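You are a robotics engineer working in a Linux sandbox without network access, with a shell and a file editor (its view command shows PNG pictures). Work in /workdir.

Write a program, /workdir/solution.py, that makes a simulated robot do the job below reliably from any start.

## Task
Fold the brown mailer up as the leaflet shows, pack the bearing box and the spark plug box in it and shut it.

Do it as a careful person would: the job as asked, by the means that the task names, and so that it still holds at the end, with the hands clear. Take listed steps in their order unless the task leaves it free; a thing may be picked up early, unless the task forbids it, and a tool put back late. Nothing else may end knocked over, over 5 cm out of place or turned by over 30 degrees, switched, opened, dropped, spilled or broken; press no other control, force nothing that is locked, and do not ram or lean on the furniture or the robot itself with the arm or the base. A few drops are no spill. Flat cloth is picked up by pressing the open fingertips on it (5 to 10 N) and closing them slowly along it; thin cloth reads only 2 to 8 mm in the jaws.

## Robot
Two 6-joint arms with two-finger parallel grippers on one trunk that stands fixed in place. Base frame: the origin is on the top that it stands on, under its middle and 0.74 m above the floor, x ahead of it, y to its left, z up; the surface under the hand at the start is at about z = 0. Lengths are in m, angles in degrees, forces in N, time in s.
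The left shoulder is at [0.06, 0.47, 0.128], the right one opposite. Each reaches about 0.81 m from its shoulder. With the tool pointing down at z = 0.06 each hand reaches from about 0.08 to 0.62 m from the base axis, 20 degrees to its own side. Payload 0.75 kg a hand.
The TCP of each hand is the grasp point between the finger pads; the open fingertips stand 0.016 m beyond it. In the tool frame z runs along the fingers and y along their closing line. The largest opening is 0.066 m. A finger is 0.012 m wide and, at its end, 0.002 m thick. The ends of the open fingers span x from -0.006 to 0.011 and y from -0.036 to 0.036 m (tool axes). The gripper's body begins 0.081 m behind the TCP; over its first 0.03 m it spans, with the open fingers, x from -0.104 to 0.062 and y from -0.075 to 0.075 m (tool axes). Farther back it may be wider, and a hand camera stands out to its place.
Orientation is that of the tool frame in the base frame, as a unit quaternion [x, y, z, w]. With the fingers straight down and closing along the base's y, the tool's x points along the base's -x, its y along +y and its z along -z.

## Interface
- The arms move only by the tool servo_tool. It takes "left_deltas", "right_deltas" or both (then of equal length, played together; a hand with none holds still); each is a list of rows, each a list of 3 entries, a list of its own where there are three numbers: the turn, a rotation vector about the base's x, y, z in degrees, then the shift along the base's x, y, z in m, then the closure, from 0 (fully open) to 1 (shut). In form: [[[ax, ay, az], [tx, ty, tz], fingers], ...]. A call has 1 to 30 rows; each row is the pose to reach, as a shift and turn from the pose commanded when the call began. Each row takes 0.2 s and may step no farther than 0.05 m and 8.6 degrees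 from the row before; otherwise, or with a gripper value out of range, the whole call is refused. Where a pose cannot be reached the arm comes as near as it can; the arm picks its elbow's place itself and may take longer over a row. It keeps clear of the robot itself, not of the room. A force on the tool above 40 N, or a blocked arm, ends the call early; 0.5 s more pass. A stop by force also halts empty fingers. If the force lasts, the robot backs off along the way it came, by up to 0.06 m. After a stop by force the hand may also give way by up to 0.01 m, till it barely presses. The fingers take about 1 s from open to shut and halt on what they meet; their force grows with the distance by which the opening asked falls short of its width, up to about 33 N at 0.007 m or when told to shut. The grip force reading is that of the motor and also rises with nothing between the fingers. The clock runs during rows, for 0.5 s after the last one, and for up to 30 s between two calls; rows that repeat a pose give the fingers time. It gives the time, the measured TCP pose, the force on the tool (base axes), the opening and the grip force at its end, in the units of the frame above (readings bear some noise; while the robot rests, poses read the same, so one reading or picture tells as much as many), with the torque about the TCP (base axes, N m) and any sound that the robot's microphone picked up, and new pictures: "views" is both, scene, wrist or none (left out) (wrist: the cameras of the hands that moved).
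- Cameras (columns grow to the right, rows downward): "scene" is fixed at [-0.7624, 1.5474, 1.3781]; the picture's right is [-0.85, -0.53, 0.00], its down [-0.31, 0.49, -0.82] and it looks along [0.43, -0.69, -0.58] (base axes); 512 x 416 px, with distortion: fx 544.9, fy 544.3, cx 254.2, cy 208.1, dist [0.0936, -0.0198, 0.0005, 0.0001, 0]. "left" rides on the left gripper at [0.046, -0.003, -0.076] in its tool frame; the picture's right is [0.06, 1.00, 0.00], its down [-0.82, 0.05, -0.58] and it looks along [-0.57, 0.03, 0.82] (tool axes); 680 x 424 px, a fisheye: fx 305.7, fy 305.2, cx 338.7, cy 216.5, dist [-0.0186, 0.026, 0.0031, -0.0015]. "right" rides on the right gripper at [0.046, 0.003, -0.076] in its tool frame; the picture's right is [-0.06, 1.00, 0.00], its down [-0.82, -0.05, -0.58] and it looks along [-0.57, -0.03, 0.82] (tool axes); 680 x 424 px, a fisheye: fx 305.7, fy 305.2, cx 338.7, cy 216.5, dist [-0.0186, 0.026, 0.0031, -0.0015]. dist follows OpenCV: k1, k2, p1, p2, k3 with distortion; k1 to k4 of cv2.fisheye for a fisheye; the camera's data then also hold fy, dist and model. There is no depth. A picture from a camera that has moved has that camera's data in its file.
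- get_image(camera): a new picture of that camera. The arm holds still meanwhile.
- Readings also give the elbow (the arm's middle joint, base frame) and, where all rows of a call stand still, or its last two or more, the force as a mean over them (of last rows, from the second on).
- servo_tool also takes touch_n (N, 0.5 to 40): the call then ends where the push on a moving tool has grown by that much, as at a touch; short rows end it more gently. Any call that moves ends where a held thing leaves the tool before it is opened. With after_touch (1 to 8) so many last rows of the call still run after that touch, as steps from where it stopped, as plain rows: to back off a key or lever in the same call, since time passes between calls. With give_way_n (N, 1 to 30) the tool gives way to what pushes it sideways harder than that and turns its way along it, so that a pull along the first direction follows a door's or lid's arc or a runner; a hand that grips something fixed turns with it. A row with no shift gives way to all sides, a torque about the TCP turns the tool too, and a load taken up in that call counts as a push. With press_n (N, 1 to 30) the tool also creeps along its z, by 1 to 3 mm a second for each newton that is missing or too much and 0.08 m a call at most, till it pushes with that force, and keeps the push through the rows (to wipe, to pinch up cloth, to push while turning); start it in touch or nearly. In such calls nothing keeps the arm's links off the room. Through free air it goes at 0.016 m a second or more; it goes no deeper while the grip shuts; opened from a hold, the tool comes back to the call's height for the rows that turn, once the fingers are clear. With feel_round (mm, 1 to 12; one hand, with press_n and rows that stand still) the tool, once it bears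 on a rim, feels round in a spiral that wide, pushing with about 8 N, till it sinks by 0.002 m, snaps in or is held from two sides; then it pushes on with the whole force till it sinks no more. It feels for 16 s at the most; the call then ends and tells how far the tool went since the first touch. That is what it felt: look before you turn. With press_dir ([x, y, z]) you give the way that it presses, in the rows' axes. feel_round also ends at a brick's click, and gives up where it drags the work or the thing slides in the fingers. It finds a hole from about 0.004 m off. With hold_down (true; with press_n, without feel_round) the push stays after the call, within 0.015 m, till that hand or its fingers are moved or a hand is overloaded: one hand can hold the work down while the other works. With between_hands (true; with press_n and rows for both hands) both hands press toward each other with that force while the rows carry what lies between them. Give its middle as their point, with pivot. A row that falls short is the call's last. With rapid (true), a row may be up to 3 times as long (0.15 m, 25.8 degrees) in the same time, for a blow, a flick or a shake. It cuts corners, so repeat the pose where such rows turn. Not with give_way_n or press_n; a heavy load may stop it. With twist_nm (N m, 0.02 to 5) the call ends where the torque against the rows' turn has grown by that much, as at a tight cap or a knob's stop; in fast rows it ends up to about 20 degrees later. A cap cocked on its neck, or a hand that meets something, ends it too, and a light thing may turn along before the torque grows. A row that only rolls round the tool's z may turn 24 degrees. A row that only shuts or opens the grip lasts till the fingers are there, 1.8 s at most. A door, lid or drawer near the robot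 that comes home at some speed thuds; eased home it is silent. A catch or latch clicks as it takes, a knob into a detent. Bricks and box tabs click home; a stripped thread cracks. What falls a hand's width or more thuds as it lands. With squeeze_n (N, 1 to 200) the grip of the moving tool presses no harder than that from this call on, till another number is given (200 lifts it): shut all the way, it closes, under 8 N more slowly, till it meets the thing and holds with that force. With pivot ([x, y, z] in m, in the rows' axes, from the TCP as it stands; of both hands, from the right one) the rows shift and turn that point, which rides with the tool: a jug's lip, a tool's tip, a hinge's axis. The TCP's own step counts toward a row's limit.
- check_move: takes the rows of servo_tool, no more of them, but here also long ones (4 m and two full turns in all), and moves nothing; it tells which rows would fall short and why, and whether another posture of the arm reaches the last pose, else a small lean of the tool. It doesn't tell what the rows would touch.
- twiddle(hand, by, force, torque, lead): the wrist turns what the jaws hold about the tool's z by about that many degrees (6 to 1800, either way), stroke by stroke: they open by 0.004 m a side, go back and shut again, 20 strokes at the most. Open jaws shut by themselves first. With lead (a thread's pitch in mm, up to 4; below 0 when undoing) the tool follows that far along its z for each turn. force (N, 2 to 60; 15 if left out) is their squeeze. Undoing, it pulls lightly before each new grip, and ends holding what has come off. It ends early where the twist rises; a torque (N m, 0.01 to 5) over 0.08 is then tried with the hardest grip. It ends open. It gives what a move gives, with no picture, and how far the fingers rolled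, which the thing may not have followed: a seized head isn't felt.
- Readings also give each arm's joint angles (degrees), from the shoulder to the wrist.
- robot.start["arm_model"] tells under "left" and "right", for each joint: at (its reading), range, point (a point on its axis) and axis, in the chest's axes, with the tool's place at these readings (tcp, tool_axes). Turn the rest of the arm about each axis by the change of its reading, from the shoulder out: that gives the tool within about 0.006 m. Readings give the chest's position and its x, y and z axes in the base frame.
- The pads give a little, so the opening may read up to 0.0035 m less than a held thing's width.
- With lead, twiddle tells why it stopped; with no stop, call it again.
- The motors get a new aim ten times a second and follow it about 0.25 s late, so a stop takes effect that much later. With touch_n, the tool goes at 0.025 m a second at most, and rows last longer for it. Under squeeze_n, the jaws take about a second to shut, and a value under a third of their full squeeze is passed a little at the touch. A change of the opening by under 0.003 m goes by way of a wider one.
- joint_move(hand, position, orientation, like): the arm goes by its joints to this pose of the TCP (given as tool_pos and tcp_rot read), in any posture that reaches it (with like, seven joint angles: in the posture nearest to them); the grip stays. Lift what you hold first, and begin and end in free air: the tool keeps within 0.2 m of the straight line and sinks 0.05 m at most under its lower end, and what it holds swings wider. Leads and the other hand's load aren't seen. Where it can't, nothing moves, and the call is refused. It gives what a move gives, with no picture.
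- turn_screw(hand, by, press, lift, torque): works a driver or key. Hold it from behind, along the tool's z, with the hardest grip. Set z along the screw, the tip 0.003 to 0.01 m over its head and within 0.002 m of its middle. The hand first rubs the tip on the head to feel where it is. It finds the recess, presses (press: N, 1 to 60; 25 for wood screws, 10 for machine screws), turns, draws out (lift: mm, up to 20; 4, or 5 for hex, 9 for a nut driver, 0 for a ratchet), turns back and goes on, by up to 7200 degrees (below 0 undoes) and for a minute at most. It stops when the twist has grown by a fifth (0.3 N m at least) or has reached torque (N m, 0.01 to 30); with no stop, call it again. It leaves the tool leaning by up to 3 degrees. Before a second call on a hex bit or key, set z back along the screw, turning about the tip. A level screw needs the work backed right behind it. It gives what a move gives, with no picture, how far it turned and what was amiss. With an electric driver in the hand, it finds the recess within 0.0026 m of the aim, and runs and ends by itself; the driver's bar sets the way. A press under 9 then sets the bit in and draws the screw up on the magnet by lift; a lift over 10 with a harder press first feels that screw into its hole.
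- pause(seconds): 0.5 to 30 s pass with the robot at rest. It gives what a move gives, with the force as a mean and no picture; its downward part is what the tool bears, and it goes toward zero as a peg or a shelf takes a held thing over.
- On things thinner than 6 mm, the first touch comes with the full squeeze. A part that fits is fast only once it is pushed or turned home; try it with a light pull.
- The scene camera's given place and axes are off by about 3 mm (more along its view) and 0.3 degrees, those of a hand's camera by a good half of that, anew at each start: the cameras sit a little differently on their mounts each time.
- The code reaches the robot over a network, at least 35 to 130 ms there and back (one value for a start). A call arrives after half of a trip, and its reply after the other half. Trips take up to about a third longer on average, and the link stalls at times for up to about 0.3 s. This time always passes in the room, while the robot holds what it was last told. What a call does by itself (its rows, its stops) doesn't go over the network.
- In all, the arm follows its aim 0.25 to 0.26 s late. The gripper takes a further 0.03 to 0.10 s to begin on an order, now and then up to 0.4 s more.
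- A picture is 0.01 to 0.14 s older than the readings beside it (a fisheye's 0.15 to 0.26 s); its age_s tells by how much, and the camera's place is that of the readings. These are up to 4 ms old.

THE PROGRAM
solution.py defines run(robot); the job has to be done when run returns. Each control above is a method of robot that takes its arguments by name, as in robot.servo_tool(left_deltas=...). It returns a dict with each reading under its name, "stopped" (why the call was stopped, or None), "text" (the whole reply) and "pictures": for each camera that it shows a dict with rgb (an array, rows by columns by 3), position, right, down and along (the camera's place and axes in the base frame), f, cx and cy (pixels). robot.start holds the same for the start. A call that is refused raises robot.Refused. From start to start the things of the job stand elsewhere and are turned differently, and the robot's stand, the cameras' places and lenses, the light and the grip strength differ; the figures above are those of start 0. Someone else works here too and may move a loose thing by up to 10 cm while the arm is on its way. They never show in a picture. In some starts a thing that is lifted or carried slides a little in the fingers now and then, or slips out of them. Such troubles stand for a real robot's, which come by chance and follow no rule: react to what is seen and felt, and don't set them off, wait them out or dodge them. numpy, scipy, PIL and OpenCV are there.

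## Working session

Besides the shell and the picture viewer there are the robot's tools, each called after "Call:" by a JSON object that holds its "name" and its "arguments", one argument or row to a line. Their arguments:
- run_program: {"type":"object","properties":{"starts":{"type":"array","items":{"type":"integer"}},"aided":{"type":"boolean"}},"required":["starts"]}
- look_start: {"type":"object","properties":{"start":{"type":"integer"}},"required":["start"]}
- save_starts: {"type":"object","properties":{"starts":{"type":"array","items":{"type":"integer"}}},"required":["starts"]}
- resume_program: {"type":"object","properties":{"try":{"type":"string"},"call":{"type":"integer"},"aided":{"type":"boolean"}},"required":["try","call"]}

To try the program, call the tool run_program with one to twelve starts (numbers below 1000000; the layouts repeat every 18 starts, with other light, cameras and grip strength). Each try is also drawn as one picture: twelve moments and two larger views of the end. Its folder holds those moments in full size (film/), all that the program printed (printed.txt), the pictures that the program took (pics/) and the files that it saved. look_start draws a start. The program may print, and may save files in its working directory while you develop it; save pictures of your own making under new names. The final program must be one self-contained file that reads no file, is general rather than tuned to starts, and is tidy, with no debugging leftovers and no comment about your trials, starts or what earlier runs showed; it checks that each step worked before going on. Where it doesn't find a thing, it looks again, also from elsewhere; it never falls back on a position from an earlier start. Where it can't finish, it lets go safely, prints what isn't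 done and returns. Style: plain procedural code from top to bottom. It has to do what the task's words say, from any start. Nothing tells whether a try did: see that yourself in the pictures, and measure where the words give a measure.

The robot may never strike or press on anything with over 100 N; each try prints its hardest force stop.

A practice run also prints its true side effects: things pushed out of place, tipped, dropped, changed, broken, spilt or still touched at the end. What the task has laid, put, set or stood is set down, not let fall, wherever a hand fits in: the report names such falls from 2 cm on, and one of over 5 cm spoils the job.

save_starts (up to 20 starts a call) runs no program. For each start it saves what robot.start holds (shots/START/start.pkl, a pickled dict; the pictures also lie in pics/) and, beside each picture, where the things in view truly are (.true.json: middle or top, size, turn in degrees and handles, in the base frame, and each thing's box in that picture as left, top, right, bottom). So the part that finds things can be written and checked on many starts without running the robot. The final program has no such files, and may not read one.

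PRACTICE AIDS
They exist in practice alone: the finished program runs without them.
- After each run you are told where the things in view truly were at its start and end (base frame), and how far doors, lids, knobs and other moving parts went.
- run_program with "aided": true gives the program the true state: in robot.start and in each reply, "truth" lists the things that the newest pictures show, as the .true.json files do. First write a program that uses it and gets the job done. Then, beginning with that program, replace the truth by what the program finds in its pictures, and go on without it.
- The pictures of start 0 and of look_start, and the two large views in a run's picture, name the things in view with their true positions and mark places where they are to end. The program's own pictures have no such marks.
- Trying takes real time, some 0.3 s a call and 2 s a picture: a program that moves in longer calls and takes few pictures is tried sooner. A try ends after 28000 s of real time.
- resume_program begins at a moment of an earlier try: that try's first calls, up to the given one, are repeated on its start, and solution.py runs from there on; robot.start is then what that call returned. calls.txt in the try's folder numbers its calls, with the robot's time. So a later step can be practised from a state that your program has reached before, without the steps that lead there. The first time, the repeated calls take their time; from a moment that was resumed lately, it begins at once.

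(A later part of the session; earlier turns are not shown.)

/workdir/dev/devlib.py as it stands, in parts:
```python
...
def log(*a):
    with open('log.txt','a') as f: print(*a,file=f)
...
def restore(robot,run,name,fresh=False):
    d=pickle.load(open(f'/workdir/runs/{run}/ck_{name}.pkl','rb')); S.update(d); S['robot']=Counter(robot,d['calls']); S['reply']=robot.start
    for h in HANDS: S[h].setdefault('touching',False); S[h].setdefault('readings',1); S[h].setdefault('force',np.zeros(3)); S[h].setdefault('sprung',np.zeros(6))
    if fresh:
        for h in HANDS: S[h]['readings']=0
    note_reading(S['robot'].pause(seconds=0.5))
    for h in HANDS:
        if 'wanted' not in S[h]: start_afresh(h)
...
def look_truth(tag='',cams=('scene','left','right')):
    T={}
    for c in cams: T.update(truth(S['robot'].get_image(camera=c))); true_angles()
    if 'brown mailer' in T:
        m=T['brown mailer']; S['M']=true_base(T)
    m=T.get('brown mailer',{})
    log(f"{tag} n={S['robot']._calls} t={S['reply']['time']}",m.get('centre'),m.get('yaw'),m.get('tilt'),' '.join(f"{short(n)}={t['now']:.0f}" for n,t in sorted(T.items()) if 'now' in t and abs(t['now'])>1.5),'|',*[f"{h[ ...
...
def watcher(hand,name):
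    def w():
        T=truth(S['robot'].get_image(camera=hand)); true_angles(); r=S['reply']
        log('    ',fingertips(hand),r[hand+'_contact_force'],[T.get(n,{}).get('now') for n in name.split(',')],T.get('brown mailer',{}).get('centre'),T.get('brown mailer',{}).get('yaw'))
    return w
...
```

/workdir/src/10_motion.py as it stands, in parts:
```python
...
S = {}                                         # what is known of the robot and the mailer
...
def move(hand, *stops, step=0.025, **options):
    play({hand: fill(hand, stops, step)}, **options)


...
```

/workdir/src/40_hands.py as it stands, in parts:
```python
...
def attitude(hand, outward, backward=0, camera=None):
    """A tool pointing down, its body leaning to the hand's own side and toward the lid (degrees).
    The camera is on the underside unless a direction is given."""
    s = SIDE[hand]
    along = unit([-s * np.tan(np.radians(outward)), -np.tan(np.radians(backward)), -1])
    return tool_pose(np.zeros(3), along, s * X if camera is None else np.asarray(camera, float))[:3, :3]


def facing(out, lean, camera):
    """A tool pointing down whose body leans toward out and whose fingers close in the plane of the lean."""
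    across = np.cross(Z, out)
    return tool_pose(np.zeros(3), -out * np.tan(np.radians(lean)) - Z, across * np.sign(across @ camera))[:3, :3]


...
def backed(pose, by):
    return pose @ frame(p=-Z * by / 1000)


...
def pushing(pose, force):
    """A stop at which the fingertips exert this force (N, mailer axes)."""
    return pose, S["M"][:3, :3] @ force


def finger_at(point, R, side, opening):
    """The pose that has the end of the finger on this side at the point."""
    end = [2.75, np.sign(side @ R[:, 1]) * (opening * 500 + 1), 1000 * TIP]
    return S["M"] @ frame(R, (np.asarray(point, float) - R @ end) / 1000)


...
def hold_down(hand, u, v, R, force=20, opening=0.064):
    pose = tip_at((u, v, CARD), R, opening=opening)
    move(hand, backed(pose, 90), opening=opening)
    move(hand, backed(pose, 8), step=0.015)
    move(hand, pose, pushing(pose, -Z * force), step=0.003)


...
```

```bash
cd /workdir && cat src/20_mailer.py src/40_hands.py src/50_job.py && ls src dev && cat dev/devlib.py dev/exp.py dev/main.py dev/b.sh dev/l.sh dev/p.sh
```

```text
# ---------------------------------------------------------------- the mailer's shape
# Mailer frame (mm): origin under the middle of the base, u (x) to its right, v (y) toward the lid.

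CARD = 3.0
SIDE = {"left": -1, "right": 1}


def mirrored(half):
    return half + [(-u, v) for u, v in half[::-1] if u]


def list_panels():
    """name: (parent, a point on the crease, the way out from the crease, outline when flat)."""
    panels = {
        "base": (None, (0, 0), (1, 0), mirrored([(93.3, -56.5), (93.3, 56.5)])),
        "front wall": ("base", (0, -56.5), (0, -1),
                       mirrored([(0, -109.5), (7, -112.5), (10, -119.5), (90, -119.5), (90, -56.5)])),
        "back wall": ("base", (0, 56.5), (0, 1), mirrored([(90, 56.5), (90, 119.6)])),
        "lid": ("back wall", (0, 119.6), (0, 1), mirrored([(82.1, 119.6), (82.1, 229.2)])),
        "tuck flap": ("lid", (0, 229.2), (0, 1),
                      mirrored([(77.5, 229.2), (77.5, 266), (75, 276), (68, 283), (58, 285.8)]))}
    ear = [(90, 59.5), (142.5, 60), (142.5, 101), (115.5, 116), (90, 117.5)]
    wing = [(82.1, 121), (86, 121), (95, 124), (108, 133), (122, 149), (136.5, 171), (136.5, 203), (82.1, 222)]
    inner = [(163.2, 54), (224.5, 51), (224.5, 41), (227, 39), (227, 21), (224.5, 19)]
    for side, s in SIDE.items():
        for name, parent, crease, outline in (
                ("front ear", "front wall", 90, [(u, -v) for u, v in ear]),
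                ("back ear", "back wall", 90, ear),
                ("lid wing", "lid", 82.1, wing),
                ("outer wall", "base", 93.3, [(93.3, -58), (156.3, -58), (156.3, 58), (93.3, 58)]),
                ("wall top", side + " outer wall", 156.3, [(156.3, -55), (163.2, -54), (163.2, 54), (156.3, 55)]),
                ("inner wall", side + " wall top", 163.2, [(u, -v) for u, v in inner] + inner[::-1])):
            panels[side + " " + name] = (parent, (s * crease, 0), (s, 0), [(s * u, v) for u, v in outline][::s])
    return panels


PANELS = list_panels()


def panel_frames(angles):
    """For each panel, the move (mm) from its place in the flat blank to its place at these angles (degrees)."""
    frames = {}
    for name, (parent, point, out, _) in PANELS.items():
        axis = np.array([out[1], -out[0], 0.0])
        bend = hinge(axis, np.array([*point, CARD / 2]), np.radians(angles.get(name, 0)))
        frames[name] = frames[parent] @ bend if parent else np.eye(4)
    return frames


# ---------------------------------------------------------------- moves about the mailer (mm, mailer frame)

def other(hand):
    return HANDS[hand == "left"]


def attitude(hand, outward, backward=0, camera=None):
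    """A tool pointing down, its body leaning to the hand's own side and toward the lid (degrees).
    The camera is on the underside unless a direction is given."""
    s = SIDE[hand]
    along = unit([-s * np.tan(np.radians(outward)), -np.tan(np.radians(backward)), -1])
    return tool_pose(np.zeros(3), along, s * X if camera is None else np.asarray(camera, float))[:3, :3]


def facing(out, lean, camera):
    """A tool pointing down whose body leans toward out and whose fingers close in the plane of the lean."""
    across = np.cross(Z, out)
    return tool_pose(np.zeros(3), -out * np.tan(np.radians(lean)) - Z, across * np.sign(across @ camera))[:3, :3]


def tip_at(point, R, toward=-Z, opening=0.0, base=None):
    """The pose whose fingertips reach just to this point in the direction toward."""
    half = np.array([5.75, opening * 500 + 2, 0])
    middle = np.asarray(point, float) - toward * (np.abs(toward @ R) @ half)
    return (S["M"] if base is None else base) @ frame(R, (middle - R @ [2.75, 0, 1000 * TIP]) / 1000)


def backed(pose, by):
    return pose @ frame(p=-Z * by / 1000)


def raised(pose, by):
    return frame(p=Z * by / 1000) @ pose


def fingertips(hand):
    return 1000 * apply(inverse(S["M"]) @ where(hand), [0.00275, 0, TIP])


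def arc(crease, out, up, radius, angle):
    """A point on the outer face of a flap that stands at this angle, and the way to push it on."""
    c, s = np.cos(np.radians(angle)), np.sin(np.radians(angle))
    push = up * c - out * s
    return np.asarray(crease, float) + radius * (out * c + up * s) - push * CARD / 2, push


def pushing(pose, force):
    """A stop at which the fingertips exert this force (N, mailer axes)."""
    return pose, S["M"][:3, :3] @ force


def finger_at(point, R, side, opening):
    """The pose that has the end of the finger on this side at the point."""
    end = [2.75, np.sign(side @ R[:, 1]) * (opening * 500 + 1), 1000 * TIP]
    return S["M"] @ frame(R, (np.asarray(point, float) - R @ end) / 1000)


def sweep(crease, out, up, radius, first, last, R, force=0):
    stops = []
    for angle in np.linspace(first, last, int(abs(last - first) / 5) + 2):
        point, push = arc(crease, out, up, radius, angle)
        stops.append(pushing(tip_at(point, R, push), push * force))
    return stops


def hold_down(hand, u, v, R, force=20, opening=0.064):
    pose = tip_at((u, v, CARD), R, opening=opening)
    move(hand, backed(pose, 90), opening=opening)
    move(hand, backed(pose, 8), step=0.015)
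    move(hand, pose, pushing(pose, -Z * force), step=0.003)


def let_go(hand, by=90):
    pose = S[hand]["goal"]
    move(hand, pose, raised(pose, 8), step=0.004)
    move(hand, backed(raised(pose, 8), by), step=0.02)


def step_away(hand, way, by=40):
    move(hand, frame(p=S["M"][:3, :3] @ unit(way) * by / 1000) @ S[hand]["goal"], step=0.008)


def swing(axis, point, angle):
    """The move (mailer frame, mm) of a flap that turns about its crease by this angle (degrees)."""
    return hinge(axis, np.array([*point, CARD / 2]), np.radians(angle))


def lift_edge(hand, edge, out, flap, R, angle, force, moment, watch=None):
    """Push a finger's pad against a flat flap's cut edge and bend the flap up by friction."""
    edge = np.array([*edge, 0.0]) + out

    def at(point, force, R=R):
        return pushing(finger_at(point, R, out, 0.03), force)

    beside = at(edge + out * 8, -Z * 3)
    move(hand, backed(beside[0], 50), opening=0.03)
    move(hand, raised(beside[0], 8), step=0.012)
    move(hand, beside, at(edge, -Z * 3 - out * 2), at(edge, -Z * 2 - out * force), step=0.002)
    _, crease, away, _ = PANELS[flap]
    lift = moment * 1000 / ((edge[:2] - crease) @ away)
    stops = []
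    for a in np.linspace(0, angle, 11):
        T = panel_frames({flap: a})[flap]
        stops.append(at(apply(T, edge), T[:3, :3] @ (Z * lift * min(1, a / 16) - out * force),
                        panel_frames({flap: max(0, a - 15) * 0.75})[flap][:3, :3] @ R))
    if watch:
        watch()
        for k in range(0,11,2): move(hand, *stops[max(k-1,0):k+1], step=0.003); watch()
    else:
        move(hand, *stops, step=0.003)
    return stops


def push_stops(flap, spot, R, states, force):
    """Stops for a fingertip that pushes on this spot of a flap's outer face through these states."""
    stops = []
    for angles in states:
        T = panel_frames(angles)[flap]
        stops.append(pushing(tip_at(apply(T, [*spot, 0]), R, T[:3, 2]), T[:3, 2] * force))
    return stops


# ---------------------------------------------------------------- moving the flat blank

MIDDLE = np.array([0, 0.04, 0])
SIDE_SPOTS = [((-190, 0), (190, 0))]
DRAG_SPOTS = SIDE_SPOTS + [((s * u, v), (-s * 118, -85)) for s in (-1, 1) for u, v in ((118, 85), (108, 180), (40, 258))]
DRAG_SPOTS += [((s * 40, 258), (s * 45, -92)) for s in (-1, 1)]


def facing_away(x):
    """The mailer on the robot's middle line at x, with its lid away from the robot."""
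    return frame(turn(-Z * np.pi / 2), (x, 0, 0))


def off_by(goal):
    return (np.linalg.norm(apply(goal, MIDDLE) - apply(S["M"], MIDDLE)),
            turn_vector(goal[:3, :3] @ S["M"][:3, :3].T)[2])


def may_press(hand, point):
    return -SIDE[hand] * point[1] > 0.08 and -0.02 < point[0] < 0.33 and np.hypot(*point[:2]) > 0.14


def slide_blank(goal, pairs):
    """One stroke toward goal, with a fingertip of each hand pressed on an outer panel."""
    distance, angle = off_by(goal)
    steps = [(t, 0) for t in np.linspace(0, 1, int(distance / 0.008) + 2)]
    steps += [(1, t) for t in np.linspace(0, 1, int(abs(angle) / 0.04) + 2)]
    begin, end = apply(S["M"], MIDDLE), apply(goal, MIDDLE)
    way = []
    for shift, swing in steps:
        R = turn(Z * angle * swing * 1.1) @ S["M"][:3, :3]
        way.append(frame(R, begin + (end - begin) * shift * 1.1 - R @ MIDDLE))
    best = (0, None)
    for pair in pairs:
        spots = sorted((np.array([*spot, 0]) / 1000 for spot in pair), key=lambda spot: -apply(way[0], spot)[1])
        tracks = {hand: [apply(T, spot) for T in way] for hand, spot in zip(HANDS, spots)}
        fine = [all(may_press(hand, tracks[hand][k]) for hand in HANDS) for k in range(len(way))]
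        best = max(best, ((fine + [False]).index(False), tracks), key=lambda option: option[0])
    count, tracks = best
    if count < 2:
        raise Failed("the blank lies where the hands cannot move it")

    def go(rows, height, step, force=0):
        paths = {}
        for hand in HANDS:
            R = attitude(hand, 20, 0, (SIDE[hand], -1, 0))
            poses = [tip_at(Z * height, R, base=frame(goal[:3, :3], tracks[hand][k])) for k in rows]
            paths[hand] = fill(hand, [(pose, -Z * force) for pose in poses], step)
        play(paths, opening=0)

    go([0], 60, 0.025)
    go([0], 11, 0.012)
    go([0], CARD, 0.003, 6)
    go(range(count), CARD, 0.02, 6)
    go([count - 1], 15, 0.004)
    go([count - 1], 60, 0.02)
dev:
__pycache__
avg.png
b.sh
cal3.pkl
cam.py
devlib.py
exp.py
flat.py
k.py
kin.py
l.sh
main.py
mont.py
off.py
p.sh
t1.py
t10.py
t11.py
t2.py
t3.py
t4.py
t5.py
t6.py
t7.py
t8.py
t9.py
viz.py

src:
10_motion.py
20_mailer.py
40_hands.py
50_job.py

# ---------------------------------------------------------------- DEV
import pickle, os, sys, time
np.set_printoptions(suppress=True, linewidth=200, precision=1)
def log(*a):
    with open('log.txt','a') as f: print(*a,file=f)
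def truth(reply=None):
    return {t['name'].replace('brown mailer ',''):t for t in (reply or S['reply']).get('truth',[])}
def short(n): return ''.join(w[0] for w in n.split()) if ' ' in n else n
def true_base(T=None):
    T=T or truth(); m=T['brown mailer']; return frame(turn(Z*np.radians(m['yaw'])),np.array(m['centre'])*[1,1,0])
def report(tag=''):
    T=truth(); m=T.get('brown mailer',{})
    log(f"{tag} n={S['robot']._calls} t={S['reply']['time']}",m.get('centre'),m.get('yaw'),m.get('tilt'),' '.join(f"{short(n)}={t['now']:.0f}" for n,t in sorted(T.items()) if 'now' in t and abs(t['now'])>1.5),'|',*[f"{h[0]}:{miss(h)*1000}" for h in HANDS],S['reply'].get('sound',''))
class Counter:
    def __init__(s,r,n): s._r=r; s._calls=n; s.start=r.start; s.Refused=r.Refused
    def __getattr__(s,k):
        f=getattr(s._r,k)
        def g(**kw):
            out=f(**kw); s._calls+=1
            ALL.append((s._calls,k,kw,{'aims':{h:S[h]['aim'].copy() for h in HANDS},**{a:b for a,b in out.items() if a not in('pictures','truth')}}))
            if k=='servo_tool': TRACE.append((s._calls,out))
            if 'truth' in out: S['truth']=out['truth']
            SOUND.extend(f'{k}:{v}' for k,v in out.items() if 'sound' in k or 'heard' in k)
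            return out
        return g
def checkpoint(name):
    d={k:v for k,v in S.items() if k not in('robot','reply')}; d['calls']=S['robot']._calls
    pickle.dump(d,open(f'ck_{name}.pkl','wb')); log('checkpoint',name,'call',d['calls'],os.getcwd())
def restore(robot,run,name,fresh=False):
    d=pickle.load(open(f'/workdir/runs/{run}/ck_{name}.pkl','rb')); S.update(d); S['robot']=Counter(robot,d['calls']); S['reply']=robot.start
    for h in HANDS: S[h].setdefault('touching',False); S[h].setdefault('readings',1); S[h].setdefault('force',np.zeros(3)); S[h].setdefault('sprung',np.zeros(6))
    if fresh:
        for h in HANDS: S[h]['readings']=0
    note_reading(S['robot'].pause(seconds=0.5))
    for h in HANDS:
        if 'wanted' not in S[h]: start_afresh(h)
def mm(*p): return np.array(p,float)/1000
def lean(deg,toward):
    a=np.radians(deg); return unit(toward)*np.sin(a)-Z*np.cos(a)
def P(p,along,cam,grasp=(0,0,TIP)): return S['M']@tool_pose(mm(*p),along,np.array(cam,float),grasp)
def snap(*c):
    for n in c or ('scene',): S['robot'].get_image(camera=n)
def park(hand):
    s=1 if hand=='left' else -1
    up=S[hand]['goal'].copy(); up[2,3]=max(up[2,3],0.14)
    move(hand,up,tool_pose(np.array([0.22,s*0.24,0.15]),[0,-s*0.2,-1],np.array([-1.,s,0])))
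def wait(t): note_reading(S['robot'].pause(seconds=t))
def low_tip(along,cam,opening):
    T=tool_pose(np.zeros(3),along,np.array(cam,float)); s=-np.sign(T[2,1])
    return (0.0025,s*(opening/2+0.0005),TIP)
def true_angles():
    A=S.setdefault('tang',{})
    for t in S.get('truth',[]):
        if 'now' in t: A[t['name'].replace('brown mailer ','')]=t['now']
    return A
def keep(tag):
    "record state for later drawing"
    K=S.setdefault('_keep',[]) if False else KEEP
    K.append(dict(tag=tag,M=S['M'].copy(),ang=dict(true_angles()),arms={h:dict(S[h]) for h in HANDS})); pickle.dump(K,open('keep.pkl','wb'))
KEEP=[]
def look_truth(tag='',cams=('scene','left','right')):
    T={}
    for c in cams: T.update(truth(S['robot'].get_image(camera=c))); true_angles()
    if 'brown mailer' in T:
        m=T['brown mailer']; S['M']=true_base(T)
    m=T.get('brown mailer',{})
    log(f"{tag} n={S['robot']._calls} t={S['reply']['time']}",m.get('centre'),m.get('yaw'),m.get('tilt'),' '.join(f"{short(n)}={t['now']:.0f}" for n,t in sorted(T.items()) if 'now' in t and abs(t['now'])>1.5),'|',*[f"{h[0]}:{miss(h)*1000}" for h in HANDS],*SOUND); SOUND.clear(); keep(tag)
SOUND=[]
TRACE=[]
def trace(n=20,hands=HANDS):
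    for c,r in TRACE[-n:]:
        o=[]
        for h in hands:
            T=forward(S[h],np.radians(r[h+'_joint angles'])[JOINTS]+S[h]['offset'])[0]; o+=[1000*apply(inverse(S['M'])@T,[0.00275,0,TIP]),np.round(r[h+'_contact_force']).astype(int)]
        log('  ',c,*o)
ALL=[]
def watcher(hand,name):
    def w():
        T=truth(S['robot'].get_image(camera=hand)); true_angles(); r=S['reply']
        log('    ',fingertips(hand),r[hand+'_contact_force'],[T.get(n,{}).get('now') for n in name.split(',')],T.get('brown mailer',{}).get('centre'),T.get('brown mailer',{}).get('yaw'))
    return w
def place(x,y,pairs=None):
    goal=facing_away(x); goal[1,3]=y
    for k in range(4):
        d,a=off_by(goal)
        if d<0.008 and abs(a)<0.04: break
        slide_blank(goal,pairs or SIDE_SPOTS); look_truth('slid')
def run(robot):
    restore(robot,'032_start7','a',True); look_truth('start')
    hold_down('left',0,5,attitude('left',35,-12),16); look_truth('held'); log(S['reply']['left_contact_force'])
    out=unit([0.33,0.944,0]); R=facing(out,18,X); W=watcher('right','right lid wing,lid,back wall')
    st=lift_edge('right',(95,217.5),out,'back wall',R,75,11,0.6,W); look_truth('up'); log(S['reply']['left_contact_force'])
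    wait(8)
    move('right',*st[::-1][1:5],step=0.006); W()
    step_away('right',[1,1,1],50); look_truth('  free')
    let_go('left'); park('left'); park('right'); look_truth('parked'); checkpoint('b')
    if true_angles()['back wall']>10: place(0.215,0.05); checkpoint('c')

_run=run
def run(robot):
    import traceback
    try: _run(robot)
    except Exception:
        log(''.join(l for l in traceback.format_exc().splitlines(True) if not l.strip().startswith(('~','^')))[-900:])
        try: look_truth('crash')
        except Exception: pass
    pickle.dump((ALL,{h:S[h] for h in HANDS}),open('all.pkl','wb'))
#!/bin/bash
cd /workdir; cat src/*.py dev/devlib.py ${1:-dev/exp.py} dev/main.py > solution.py; python3 -m py_compile solution.py
#!/bin/bash
cd /workdir; d=runs/$(ls runs | tail -1); echo $d; tail -${1:-60} $d/log.txt | cut -c1-260
#!/bin/bash
# last N pictures of the last run
cd /workdir; d=runs/$(ls runs | tail -1); python3 dev/mont.py view/a.png ${2:-2} ${3:-1} $(ls $d/pics/*${4}.png | tail -${1:-4})
```

```bash
cd /workdir && ls runs | tail -5 && cat runs/033_start7/log.txt | cut -c1-250 && ls runs/033_start7 runs/033_start7/pics runs/033_start7/film && cat dev/viz.py dev/off.py dev/k.py dev/mont.py
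```

```text
029_start7
030_start7
031_start7
032_start7
033_start7
start n=95 t=157.7 [0.113, 0.051, 0.002] -91.0 0  | l:[1.1 1.  0.9] r:[ 0.6 -0.  -3.1]
held n=101 t=165.9 [0.113, 0.051, 0.002] -91.0 0  | l:[ 0.6  1.4 -2.3] r:[ 0.7  0.5 -2.2]
[-2.3, 1.1, 19.5]
     [ 93.  203.3   1.9] [5.2, -4.2, 0.3] [-0.0, -0.0, 0.0] [0.113, 0.051, 0.002] -91.0
     [ 93.1 203.2   2.9] [0.3, -8.2, -1.2] [0.2, -0.0, 0.3] [0.113, 0.051, 0.002] -91.0
     [ 93.7 198.1  40.7] [10.7, 0.4, -1.8] [1.6, 8.0, 8.6] [0.112, 0.051, 0.002] -92.0
Traceback (most recent call last):
  File "solution.py", line 576, in run
    try: _run(robot)
  File "solution.py", line 566, in run
    st=lift_edge('right',(95,217.5),out,'back wall',R,75,11,0.6,W); look_truth('up'); log(S['reply']['left_contact_force'])
  File "solution.py", line 403, in lift_edge
    for k in range(0,11,2): move(hand, *stops[max(k-1,0):k+1], step=0.003); watch()
  File "solution.py", line 223, in move
    play({hand: fill(hand, stops, step)}, **options)
  File "solution.py", line 204, in play
    raise Failed(reply["stopped"] or short[0])
<run_path>.Failed: stopped in row 13 (left hand): the force on the tool passed its limit at 40 N (the readings are from after the stop); the commanded pose is now the measured one

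crash n=113 t=183.2 [0.112, 0.051, 0.002] -92.0 0  | l:[-0.1  0.9 -1.6] r:[0. 0. 0.]
runs/033_start7:
all.pkl
calls.txt
film
film.png
keep.pkl
log.txt
pics
printed.txt
solution.py

runs/033_start7/film:
00_143s.png
01_153s.png
02_153s.png
03_158s.png
04_158s.png
05_166s.png
06_166s.png
07_176s.png
08_176s.png
09_183s.png
10_183s.png
11_183s.png

runs/033_start7/pics:
119_right.json
119_right.png
121_scene.json
121_scene.png
122_left.json
122_left.png
123_right.json
123_right.png
127_scene.json
127_scene.png
128_left.json
128_left.png
129_right.json
129_right.png
133_right.json
133_right.png
136_right.json
136_right.png
138_right.json
138_right.png
140_scene.json
140_scene.png
141_left.json
141_left.png
142_right.json
142_right.png
# DEV: clearance + drawing (mm, mailer frame)
from scipy.spatial import ConvexHull
def _box(x,y,z): return np.array([(a,b,c) for a in x for b in y for c in z],float)
def grip_parts(o):
    P_={}
    for s in (1,-1):
        f=np.concatenate([_box(x,[s*(o/2+y[0]),s*(o/2+y[1])],[z]) for z,x,y in ((16,(-3,8.5),(0,2)),(-20,(-17,15),(3.5,19)),(-45,(-26,22),(6,25)))])
        P_['finger%+d'%s]=f; P_['root%+d'%s]=_box((-26,27),(s*(o/2+6),s*(o/2+25)),(-36,-81))
    P_.update(rail=_box((-28,25),(-75,75),(-102,-81)),motor=_box((-40,15),(-30,30),(-135,-95)),bracket=_box((-112,-40),(-22,22),(-135,-97)),cam=_box((25,62),(-13,13),(-93,-73)),wrist=_box((-38,38),(-38,38),(-225,-135)))
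    return P_
def to_mm(T):
    T=inverse(S['M'])@T; T[:3,3]*=1000; return T
def _rod(a,b,r):
    z=unit(b-a); x=unit(np.cross(z,[0.3,0.2,1])); y=np.cross(z,x)
    return np.array([p+r*(np.cos(t)*x+np.sin(t)*y) for p in (a,b) for t in np.arange(8)*np.pi/4])
def arm_solids(hand,pose=None,opening=None):
    arm=S[hand]; q=arm['q']+arm['offset']; bad=0
    if pose is not None: q,bad=solve_joints(arm,pose,q)
    T,pts,_=forward(arm,q); o=(arm['opening'] if opening is None else opening)*1000
    G={k:apply(to_mm(T),v) for k,v in grip_parts(o).items()}; pts=apply(inverse(S['M']),pts)*1000
    G['forearm']=_rod(pts[2],pts[4],28)
    return G,q,bad
def mailer_solids(ang):
    F=panel_frames(ang); return {n:apply(F[n],[(u,v,z) for z in (0,3) for u,v in PANELS[n][3]]) for n in PANELS}
def mast_solids():
    f=lambda p:apply(inverse(S['M']),p)*1000
    return {'mastfoot':_rod(f([0,0,0.004]),f([0,0,0.09]),48),'mast':_rod(f([0,0,0.09]),f([-0.08,0,0.5]),30)}
def _hull(P_):
    h=ConvexHull(P_); E=set()
    for i,(s,nb) in enumerate(zip(h.simplices,h.neighbors)):
        for k in range(3):
            if h.equations[i,:3]@h.equations[nb[k],:3]<0.9999: E.add(tuple(sorted(np.delete(s,k))))
    pts=np.concatenate([np.linspace(P_[a],P_[b],int(np.linalg.norm(P_[a]-P_[b])/4)+2) for a,b in E])
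    return h,pts,E
def gaps(A,B,lim=15):
    HA={k:_hull(v) for k,v in A.items()}; HB={k:_hull(v) for k,v in B.items()}; out={}
    sd=lambda h,p:(p@h.equations[:,:3].T+h.equations[:,3]).max(1).min()
    for b,(hb,pb,_) in HB.items():
        d,a=min((min(sd(ha,pb),sd(hb,pa)),a) for a,(ha,pa,_) in HA.items())
        if d<lim: out[b]=f'{a}:{d:.0f}'
    return out
def clear(hand,pose,opening,ang,other=None,lim=12):
    G,q,bad=arm_solids(hand,pose,opening); B={**mailer_solids(ang),**mast_solids()}
    if other: B.update({'o_'+k:v for k,v in arm_solids(*other)[0].items()})
    low=min((v[:,2].min(),k) for k,v in G.items() if 'finger' not in k)
    return f"q={np.degrees(q).round()} {'UNREACH %.0f'%(bad*1000) if bad>1e-3 else ''} low={low[1]}:{low[0]:.0f} {gaps(G,B,lim)}"
def draw(groups,views=((0,0),(90,0),(-35,35)),size=420,span=420,centre=(0,20,90),label=''):
    ims=[]
    for az,el in views:
        a,e=np.radians([az,el]); r=np.array([np.cos(a),np.sin(a),0]); f=np.array([-np.sin(a)*np.cos(e),np.cos(a)*np.cos(e),-np.sin(e)]); up=np.cross(r,f)
        im=np.full((size,size,3),245,np.uint8); zb=np.full((size,size),1e9); k=size/span; yy,xx=np.mgrid[:size,:size]
        pr=lambda p:np.c_[(p-centre)@r*k+size/2,size/2-(p-centre)@up*k,(p-centre)@f]
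        for G,col in groups:
            for P_ in G.values():
                h=ConvexHull(P_); Q=pr(P_)
                for s,eq in zip(h.simplices,h.equations):
                    if eq[:3]@f>-1e-3: continue
                    m=np.zeros((size,size),np.uint8); cv2.fillConvexPoly(m,(Q[s,:2]*16).astype(np.int32),1,8,4); m=m>0
                    c=np.linalg.lstsq(np.c_[Q[s,:2],np.ones(3)],Q[s,2],rcond=None)[0]; z=np.clip(c[0]*xx[m]+c[1]*yy[m]+c[2],Q[s,2].min(),Q[s,2].max())
                    w=z<zb[m]; Y_,X_=yy[m][w],xx[m][w]; zb[Y_,X_]=z[w]; im[Y_,X_]=np.array(col)*(0.6+0.4*abs(eq[:3]@unit([0.3,-0.5,0.8])))
        edge=(np.abs(cv2.Laplacian(np.minimum(zb,900),cv2.CV_64F))>5); im[edge]=im[edge]//2
        if el==0: y=int(size/2+centre[2]*k); im[y,:]=(0,120,0)
        ims.append(im)
    im=np.hstack(ims); cv2.putText(im,label,(4,14),0,0.5,(0,0,200)); return im
def picture(ang,L=(None,None),R=(None,None),**kw):
    return draw([(mailer_solids(ang),(110,170,225)),(arm_solids('left',*L)[0],(220,150,150)),(arm_solids('right',*R)[0],(150,150,220)),(mast_solids(),(170,170,170))],**kw)
def seed(hand,pose):
    "follow from the parked pose so that the posture is the natural one"
    arm=S[hand]; s=1 if hand=='left' else -1
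    a=tool_pose(np.array([0.22,s*0.24,0.15]),[0,-s*0.2,-1],np.array([-1.,s,0])); q=arm.setdefault('q_start',arm['q'])
    q,_=solve_joints(arm,a,q)
    for t in np.linspace(0,1,12): q,_=solve_joints(arm,blend(a,pose,t),q)
    arm['q']=q
def chk(hand,pose,op,ang,other=None,lim=12,tag=''):
    pose=pose[0] if isinstance(pose,tuple) else pose
    seed(hand,pose)
    if other: seed(other[0],other[1])
    print(tag,clear(hand,pose,op,ang,other,lim))
# offline environment: from off import *
import glob
for f in sorted(glob.glob('/workdir/src/*.py'))+['/workdir/dev/devlib.py','/workdir/dev/viz.py']: exec(compile(open(f).read(),f,'exec'))
class _R: start=pickle.load(open('/workdir/shots/3/start.pkl','rb'))
set_up_arms(_R); S['M']=frame(turn(-Z*np.pi/2),[0.17,0,0])
def lastrun(): return sorted(glob.glob('/workdir/runs/*'))[-1]
# draw kept states: k.py cols idx...
from off import *
K=pickle.load(open(lastrun()+'/keep.pkl','rb')); ims=[]
for i in sys.argv[2:]:
    k=K[int(i)] if i.lstrip('-').isdigit() else [k for k in K if k['tag']==i][-1]; S.update(k['arms']); S['M']=k['M']
    ims.append(picture(k['ang'],label=k['tag'],size=330))
    for h in HANDS: print(k['tag'],h,clear(h,None,None,k['ang'],('left' if h=='right' else 'right',),5))
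c=int(sys.argv[1]); ims+=[ims[0]*0]*(-len(ims)%c)
cv2.imwrite('/workdir/view/a.png',np.vstack([np.hstack(ims[i:i+c]) for i in range(0,len(ims),c)]))
import sys, cv2, numpy as np
def mont(files, out, cols=3, scale=1.0, labels=None):
    ims=[cv2.imread(f) if isinstance(f,str) else f for f in files]
    h=max(i.shape[0] for i in ims); w=max(i.shape[1] for i in ims)
    rows=(len(ims)+cols-1)//cols
    M=np.zeros((rows*h,cols*w,3),np.uint8)
    for k,i in enumerate(ims):
        i=i.copy()
        lab = labels[k] if labels else (files[k].split('/')[-1] if isinstance(files[k],str) else str(k))
        cv2.putText(i,lab,(4,14),cv2.FONT_HERSHEY_SIMPLEX,0.5,(0,255,255),1)
        M[k//cols*h:k//cols*h+i.shape[0],k%cols*w:k%cols*w+i.shape[1]]=i
    if scale!=1: M=cv2.resize(M,None,fx=scale,fy=scale,interpolation=cv2.INTER_AREA if scale<1 else cv2.INTER_CUBIC)
    cv2.imwrite(out,M)
if __name__=='__main__':
    mont(sys.argv[4:],sys.argv[1],int(sys.argv[2]),float(sys.argv[3]))
```

View /workdir/start0/pics/000_scene.png

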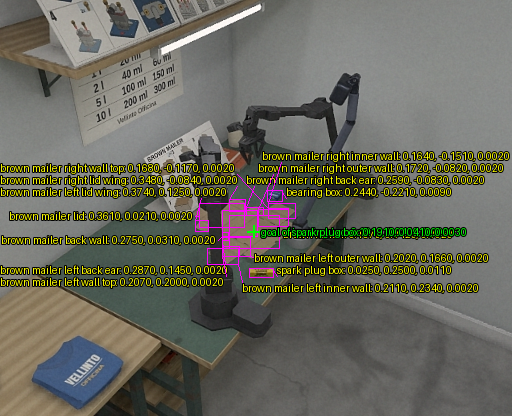

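```bash
cd /workdir && python3 dev/mont.py view/a.png 2 1 runs/033_start7/pics/138_right.png runs/033_start7/pics/140_scene.png runs/033_start7/pics/141_left.png runs/033_start7/pics/142_right.png && cd dev && python3 - <<'E'
from off import *
A,_=pickle.load(open('/workdir/runs/033_start7/all.pkl','rb'))
for c,k,kw,o in A:
    if k=='servo_tool' or k=='pause':
        print(c,k,[x for x in kw if 'deltas' in x],o['time'],np.round(o['left_contact_force'],1),np.round(o['left_wrist_torque'],2),np.round(np.array(o['left_tool_pos'])*1000,1),np.round(o['left_joint angles'],1),'R',np.round(o['right_contact_force'],1),np.round(np.array(o['right_tool_pos'])*1000,1), o['stopped'])
E
```

```text
92 pause [] 157.7 [-2.1  1.9  1.5] [ 0.3  0.  -0. ] [105.7 251.5  80.4] [ 74.4 -29.9   0.  149.2   6.2  43.6  29.6] R [ 0.5  2.  -1.7] [ 102.  -143.1   77.8] None
96 servo_tool ['left_deltas'] 160.9 [-0.3  3.6 -3.8] [-0.2 -0.  -0.1] [104.8 108.7  98.8] [ 88.   -9.9   0.  134.6 -23.7  23.7  15.1] R [ 0.2  1.4 -1. ] [ 102.  -143.    78.1] None
97 servo_tool ['left_deltas'] 163.1 [-2.2  0.8  0.7] [ 0.2 -0.2  0.1] [120.8  60.3  33.4] [ 85.5   7.6   0.  129.5 -42.2  12.1  32.4] R [ 0.9  2.9 -1.5] [ 102.  -142.9   78.2] None
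98 servo_tool ['left_deltas'] 165.9 [-2.3  1.1 19.5] [ 0.1  0.8 -0.1] [124.   55.3  26.3] [ 85.7   9.6   0.  129.1 -53.6  11.6  45.3] R [-0.2  3.3 -2.3] [ 102.1 -143.    78.4] None
102 servo_tool ['right_deltas'] 169.3 [-0.5 -2.4 17.4] [0.1 0.5 0.2] [124.   55.3  26.3] [ 85.7   9.5   0.  129.1 -54.   11.6  45.8] R [-0.5 -0.9  2.3] [341.9 -48.7  82.6] None
103 servo_tool ['right_deltas'] 171.1 [-0.5 -1.7 16.1] [0.  0.5 0.2] [124.   55.4  26.3] [ 85.7   9.5   0.  129.1 -54.   11.6  45.8] R [8.5 8.6 1.9] [328.7 -41.9  43.3] None
104 servo_tool ['right_deltas'] 174.5 [-1.7 -1.5 16.2] [0.1 0.6 0.2] [123.9  55.4  26.3] [ 85.7   9.5   0.  129.1 -54.   11.6  45.8] R [ 5.2 -4.2  0.3] [320.6 -42.2  30.4] None
106 servo_tool ['right_deltas'] 175.7 [-2.  -1.4 17.1] [0.  0.6 0.1] [123.7  55.4  26.3] [ 85.7   9.5   0.  129.1 -54.   11.5  45.8] R [ 0.3 -8.2 -1.2] [320.5 -42.4  31.4] None
108 servo_tool ['right_deltas'] 180.0 [-2.2  0.1 17.9] [0.  0.6 0.1] [123.1  55.4  26.3] [ 85.8   9.5   0.  129.2 -54.   11.5  45.8] R [10.7  0.4 -1.8] [314.3 -43.2  69. ] None
110 servo_tool ['right_deltas'] 183.2 [ 2.  -2.1  1.3] [-0.2  0.4 -0.2] [123.   54.8  26.8] [ 85.8   9.5   0.  129.2 -55.5  11.5  47.3] R [-6.4 -7.1 -3.1] [292.8 -42.5  92.9] stopped in row 13 (left hand): the force on the tool passed its limit at 40 N (the readings are from after the stop); the commanded pose is now the measured one
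```

View /workdir/view/a.png

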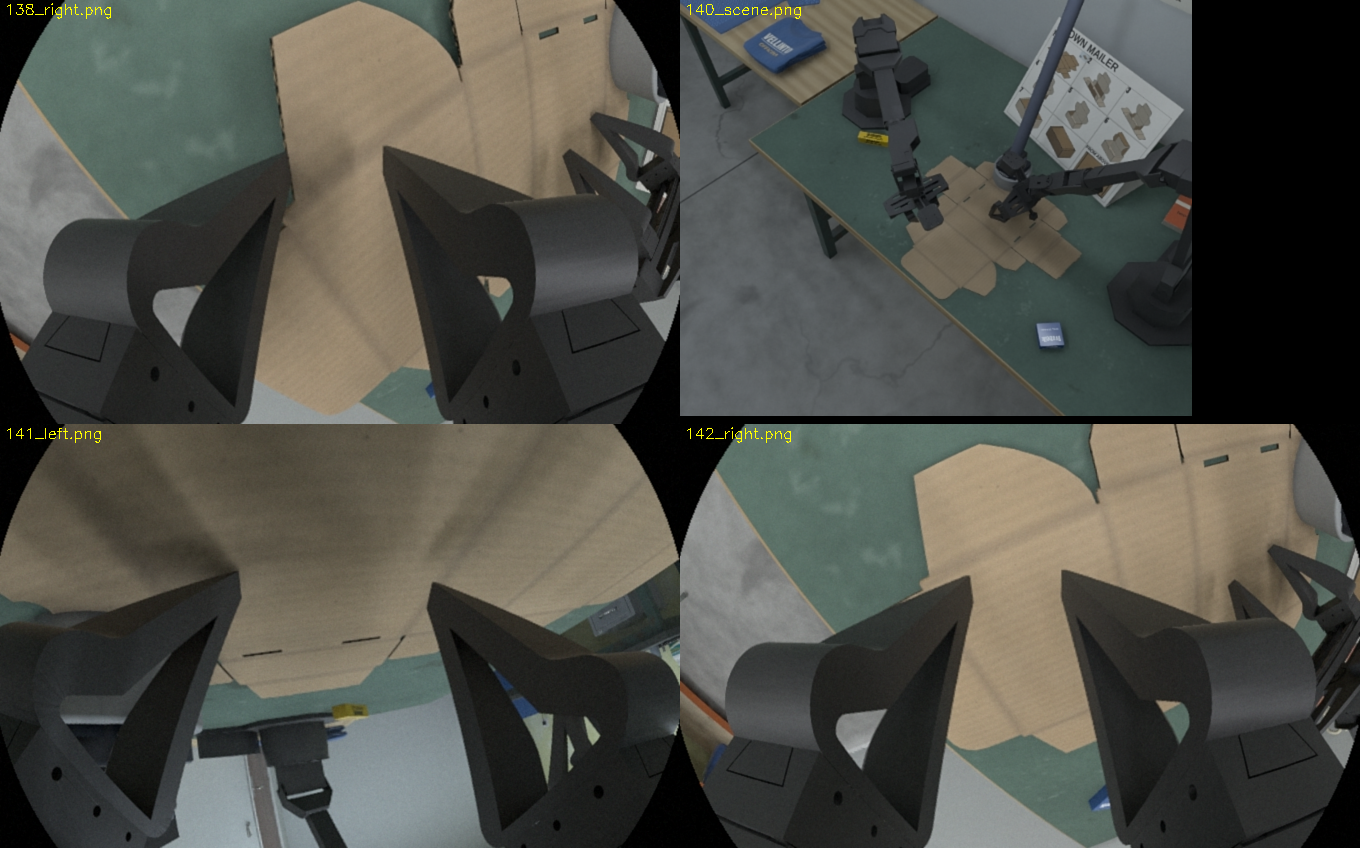

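```bash
cd /workdir && cat runs/033_start7/printed.txt | head -30; tail -5 runs/033_start7/calls.txt; for r in 030 031 032; do echo $r; cat runs/${r}_start7/log.txt | cut -c1-200 | head -40; done
```

```text
109 180.1 s get_image
110 183.2 s servo_tool
111 183.2 s get_image
112 183.3 s get_image
113 183.4 s get_image
030
start n=82 t=143.9 [0.152, 0.003, 0.002] -91.0 0  | l:[-2.7  1.4  0.1] r:[ 0.3 -0.8 -1.4]
held n=88 t=152.0 [0.152, 0.003, 0.002] -92.0 0  | l:[ 0.5  1.1 -1.1] r:[ 0.8 -0.4 -0.4]
[3.8, -2.0, 24.4]
     [120.3 181.6   6.6] [1.0, -6.7, 4.1] [1.0] [0.152, 0.003, 0.002] -92.0
     [120.4 182.9   6.8] [-4.0, -12.6, -0.6] [1.2] [0.152, 0.003, 0.002] -92.0
     [119.8 183.1   8.5] [3.6, -6.2, -1.0] [2.5] [0.152, 0.003, 0.002] -92.0
     [119.4 182.9  11.8] [0.9, -7.3, -4.4] [6.0] [0.152, 0.003, 0.002] -92.0
     [118.7 183.   15.2] [0.1, -8.8, -3.0] [9.7] [0.152, 0.003, 0.002] -92.0
     [117.8 183.1  18.2] [5.8, -4.3, -3.1] [13.1] [0.152, 0.003, 0.002] -92.0
     [117.  183.2  22. ] [10.5, -0.7, 0.6] [17.2] [0.152, 0.003, 0.002] -92.0
  free n=108 t=172.7 [0.152, 0.003, 0.002] -92.0 0 rlw=2 | l:[ 0.6  1.6 -0.7] r:[-2.5 -1.2 -7.3]
held n=116 t=185.2 [0.152, 0.003, 0.002] -91.0 0 rlw=2 | l:[ 0.2  2.  -1. ] r:[-2.3 -0.6 -5.9]
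checkpoint b call 116 /workdir/runs/030_start7
     [122.4 185.8  10.1] [-1.1, -8.3, 5.3] [6.2, -0.0, 0.2] [0.152, 0.004, 0.002] -91.0
     [116.9 183.1  31. ] [8.5, 5.3, -4.0] [17.6, 1.9, 5.5] [0.152, 0.004, 0.002] -91.0
     [116.6 174.6  50.6] [3.1, 0.5, -4.4] [19.5, 6.5, 12.2] [0.152, 0.004, 0.002] -91.0
     [116.6 152.   91.2] [2.0, -0.3, -3.5] [10.7, -1.0, 0.7] [0.152, 0.004, 0.002] -91.0
     [116.2 118.6 119.7] [0.5, 2.4, -2.4] [10.7, -1.0, 0.7] [0.152, 0.004, 0.002] -91.0
     [116.2  86.9 131.6] [1.5, -0.4, -3.5] [10.7, -1.0, 0.7] [0.152, 0.004, 0.002] -91.0
up n=133 t=204.2 [0.152, 0.004, 0.002] -91.0 0 rlw=11 | l:[ 0.3  2.8 -1.5] r:[-2.4  1.5 -2.4]
rel n=138 t=213.9 [0.152, 0.004, 0.002] -91.0 0 rlw=11 | l:[ 0.3  2.8 -1.4] r:[-0.3  1.9 -2.3]
checkpoint c call 138 /workdir/runs/030_start7
031
start n=82 t=143.9 [0.152, 0.003, 0.002] -91.0 0  | l:[-2.7  1.4  0.1] r:[ 0.3 -0.8 -1.3]
held n=88 t=152.1 [0.152, 0.002, 0.002] -92.0 0  | l:[ 1.2  1.1 -0.8] r:[ 0.8 -0.4 -0.4]
     [104.9 184.1  32. ] [5.4, 4.1, -2.1] [0.0] [0.152, 0.003, 0.002] -92.0
  free n=96 t=167.3 [0.152, 0.003, 0.002] -92.0 0  | l:[ 0.9  1.3 -1. ] r:[-2.5  0.5 -7.2]
held n=104 t=179.9 [0.151, 0.003, 0.002] -91.0 0  | l:[ 1.   2.1 -0.9] r:[-1.2  0.5 -5.4]
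checkpoint b call 104 /workdir/runs/031_start7
Traceback (most recent call last):
  File "solution.py", line 546, in run
    try: _run(robot)
  File "solution.py", line 530, in run
    move('right',at(0,160,dz=30)); move('right',at(0,146,dz=6),at(0,146,f=-2),step=0.004); move('right',at(0,126,f=-1,fu=2),step=0.002); W()
  File "solution.py", line 212, in move
    play({hand: fill(hand, stops, step)}, **options)
  File "solution.py", line 193, in play
    raise Failed(reply["stopped"] or short[0])
<run_path>.Failed: stopped in row 11 (left hand): the force on the tool passed its limit at 40 N (the readings are from after the stop); the commanded pose is now the measured one

crash n=110 t=187.6 [0.152, 0.002, 0.002] -89.0 0  | l:[ 2.1  3.  -0.9] r:[0. 0. 0.]
032
start n=82 t=143.9 [0.152, 0.003, 0.002] -91.0 0  | l:[-2.7  1.4  0.1] r:[ 0.3 -0.8 -1.3]
slid n=91 t=156.3 [0.113, 0.051, 0.002] -91.0 0  | l:[1.1 1.4 0.6] r:[ 0.7 -0.1 -3.2]
checkpoint a call 91 /workdir/runs/032_start7
held n=97 t=164.7 [0.113, 0.051, 0.002] -91.0 0  | l:[ 1.2  1.7 -2.2] r:[ 0.8  0.5 -2.3]
[-1.1, -5.0, 16.6]
     [ 98.6 204.    5.8] [-2.6, -13.1, 2.1] [-0.0, -0.0, -0.0] [0.113, 0.051, 0.002] -91.0
     [ 98.8 204.    5.3] [3.4, -6.9, 2.5] [0.0, -0.0, -0.0] [0.113, 0.051, 0.002] -91.0
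     [ 91.7 182.9  38.9] [-0.2, 0.3, -3.3] [-0.0, -0.0, 0.0] [0.113, 0.051, 0.002] -91.0
     [ 93.1 166.6  69.8] [-1.2, -2.3, -4.8] [-0.0, -0.0, 0.0] [0.113, 0.051, 0.002] -91.0
     [ 92.9 143.1  97. ] [3.9, 6.4, -1.1] [-0.0, -0.0, 0.0] [0.113, 0.051, 0.002] -91.0
     [ 94.  112.8 117.5] [2.3, 5.3, -2.0] [-0.0, -0.0, -0.0] [0.113, 0.051, 0.002] -91.0
     [ 96.1  77.4 129.2] [0.3, 1.5, -1.4] [-0.0, -0.0, -0.0] [0.113, 0.051, 0.002] -91.0
up n=116 t=194.3 [0.113, 0.051, 0.002] -91.0 0  | l:[ 1.4  1.5 -2. ] r:[ -7.7  -0.6 -22.2]
[-2.2, 0.0, 16.6]
     [ 93.5 143.  104.4] [-1.0, -3.9, -1.4] [0.0, -0.0, -0.0] [0.113, 0.051, 0.002] -91.0
  free n=123 t=209.9 [0.113, 0.051, 0.002] -91.0 0  | l:[ 1.3  1.8 -2.3] r:[-0.8  2.  -8.1]
parked n=130 t=221.0 [0.113, 0.05, 0.002] -91.0 0  | l:[-0.2 -0.6  0.9] r:[2.3 1.3 4. ]
checkpoint b call 130 /workdir/runs/032_start7
slid n=139 t=234.8 [0.206, 0.054, 0.002] -91.0 0  | l:[-0.9 -0.2 -1.1] r:[-0.2 -1.2 -2.8]
slid n=148 t=244.9 [0.214, 0.052, 0.002] -90.0 0  | l:[ 0.1  0.1 -1.2] r:[-0.5 -0.4 -1.6]
checkpoint c call 148 /workdir/runs/032_start7
```

```bash
cd /workdir && cat > dev/exp.py <<'E'
def run(robot):
    restore(robot,'023_start7','a',True); look_truth('start')
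    hold_down('left',-20,0,attitude('left',15,0),16); look_truth('held'); log(S['reply']['left_contact_force'])
    out=X; W=watcher('right','right inner wall,right wall top,right outer wall')
    edge=np.array([225.5,0,0])
    def at(d,z,lean,down,inward): return pushing(finger_at(edge+out*d+Z*z,facing(out,lean,Y),out,0.03),-Z*down-out*inward)
    for down,l0 in ((6,0),(15,0),(15,8),(22,35)):
        log('try',down,l0)
        try:
            move('right',backed(at(6,0,l0,0,0)[0],40),opening=0.03)
            move('right',at(6,6,l0,0,0),step=0.012)
            move('right',at(6,0,l0,2,0),at(0,0,l0,1,2),at(0,0,l0,1,6),at(0,0,l0,down,8),step=0.002); W()
            if l0<20:
                move('right',at(0,0,l0,down,11),at(0,0,20,down,11),step=0.002); W()
                move('right',at(0,0,45,2,11),step=0.002); W()
            else:
                move('right',at(0,0,l0,down,25),step=0.002); W()
                move('right',at(0,0,45,2,11),step=0.002); W()
            move('right',at(-8,0,45,1,8),step=0.002); W()
            move('right',at(10,3,45,0,0),step=0.003); W()
        except Failed as e:
            log(e); break
        look_truth('after',('scene',))
E
dev/b.sh
```

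```text
(no output)
```

Call:
{"name": "resume_program", "arguments": {
  "try": "runs/023_start7",
  "call": 78,
  "aided": true
}}

```text
start 7: the program ran to its end; ended at 161 s after 13 calls; force stops 1, the hardest at 40 N; side effects: mailer is still touched; mailer right inner is still touched; picture: runs/034_start7/film.png
truly, at the start (base frame, m): brown mailer middle [0.175, 0.055, 0.002], turned 107.0 degrees; bearing box middle [0.296, 0.347, 0.009], turned -43.0 degrees; brown mailer inside top [0.171, 0.053, 0.003], turned 107.0 degrees; spark plug box middle [0.167, -0.367, 0.011], turned 121.0 degrees; brown mailer left front ear middle [0.291, -0.03, 0.002], turned to -0.0 degrees (shut 90.0, open 0.0); brown mailer left wall top middle [0.222, -0.098, 0.002], turned to 0.0 degrees (shut 90.0, open 0.0); brown mailer left inner wall middle [0.232, -0.131, 0.002], turned to 0.0 degrees (shut 90.0, open 0.0); brown mailer left outer wall middle [0.211, -0.065, 0.002], turned to -0.0 degrees (shut 90.0, open 0.0); brown mailer right front ear middle [0.224, 0.19, 0.002], turned to -0.0 degrees (shut 90.0, open 0.0); brown mailer front wall middle [0.259, 0.08, 0.002], turned to 0.0 degrees (shut 90.0, open 0.0); brown mailer left back ear middle [0.126, -0.081, 0.002], turned to 0.0 degrees (shut 90.0, open 0.0); brown mailer right wall top middle [0.128, 0.207, 0.002], turned to 0.0 degrees (shut 90.0, open 0.0); brown mailer right outer wall middle [0.138, 0.174, 0.002], turned to -0.0 degrees (shut 90.0, open 0.0); brown mailer right inner wall middle [0.118, 0.24, 0.002], turned to 0.0 degrees (shut 90.0, open 0.0); brown mailer back wall middle [0.09, 0.029, 0.002], turned to -0.0 degrees (shut 90.0, open 0.0); brown mailer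 left lid wing middle [0.038, -0.097, 0.002], turned to 0.0 degrees (shut 90.0, open 0.0)
truly, at the end (base frame, m): brown mailer middle [0.152, 0.003, 0.002], turned -91.0 degrees; bearing box middle [0.296, 0.347, 0.009], turned -43.0 degrees; brown mailer inside top [0.156, 0.003, 0.003], turned -91.0 degrees; spark plug box middle [0.167, -0.367, 0.011], turned 121.0 degrees; brown mailer right inner wall middle [0.147, -0.191, 0.002], turned to 0.1 degrees (shut 90.0, open 0.0); brown mailer right wall top middle [0.148, -0.156, 0.002], turned to -0.2 degrees (shut 90.0, open 0.0); brown mailer right outer wall middle [0.149, -0.122, 0.002], turned to 0.0 degrees (shut 90.0, open 0.0); brown mailer front wall middle [0.064, 0.006, 0.002], turned to 0.1 degrees (shut 90.0, open 0.0); brown mailer back wall middle [0.24, 0.001, 0.002], turned to 0.0 degrees (shut 90.0, open 0.0); brown mailer left outer wall middle [0.155, 0.128, 0.002], turned to 0.0 degrees (shut 90.0, open 0.0); brown mailer left front ear middle [0.068, 0.12, 0.002], turned to 0.0 degrees (shut 90.0, open 0.0); brown mailer right front ear middle [0.062, -0.109, 0.002], turned to 0.3 degrees (shut 90.0, open 0.0); brown mailer left back ear middle [0.241, 0.116, 0.002], turned to 0.3 degrees (shut 90.0, open 0.0); brown mailer right back ear middle [0.235, -0.114, 0.002], turned to 0.2 degrees (shut 90.0, open 0.0); brown mailer left wall top middle [0.156, 0.163, 0.002], turned to -0.1 degrees (shut 90.0, open 0.0); brown mailer left inner wall middle [0.156, 0.197, 0.002], turned to 0.1 degrees (shut 90.0, open 0.0)
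truly, parts that move: brown mailer left front ear turns from 90 (shut) to 0 (open) degrees: -0 at the start, -0 to -0 on the way, 0 at the end; brown mailer left wall top turns from 90 (shut) to 0 (open) degrees: 0 at the start, -0.1 to 0 on the way, -0.1 at the end; brown mailer left inner wall turns from 90 (shut) to 0 (open) degrees: 0 at the start, 0 to 0.1 on the way, 0.1 at the end; brown mailer left outer wall turns from 90 (shut) to 0 (open) degrees: -0 at the start, -0 to -0 on the way, 0 at the end; brown mailer right front ear turns from 90 (shut) to 0 (open) degrees: -0 at the start, -0 to 0.3 on the way, 0.3 at the end; brown mailer front wall turns from 90 (shut) to 0 (open) degrees: 0 at the start, 0 to 0.1 on the way, 0.1 at the end; brown mailer left back ear turns from 90 (shut) to 0 (open) degrees: 0 at the start, 0 to 0.3 on the way, 0.3 at the end; brown mailer right wall top turns from 90 (shut) to 0 (open) degrees: 0 at the start, -0.2 to 0 on the way, -0.2 at the end
```

```bash
cd /workdir && dev/l.sh
```

```text
runs/034_start7
start n=82 t=143.9 [0.152, 0.003, 0.002] -91.0 0  | l:[-2.7  1.4  0.1] r:[ 0.3 -0.8 -1.3]
held n=88 t=151.9 [0.152, 0.003, 0.002] -91.0 0  | l:[ 0.6  1.4 -0.9] r:[ 0.8 -0.4 -0.4]
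[0.3, 1.6, 17.7]
try 6 0
stopped in row 8 (right hand): the force on the tool passed its limit at 40 N (the readings are from after the stop); the commanded pose is now the measured one
```

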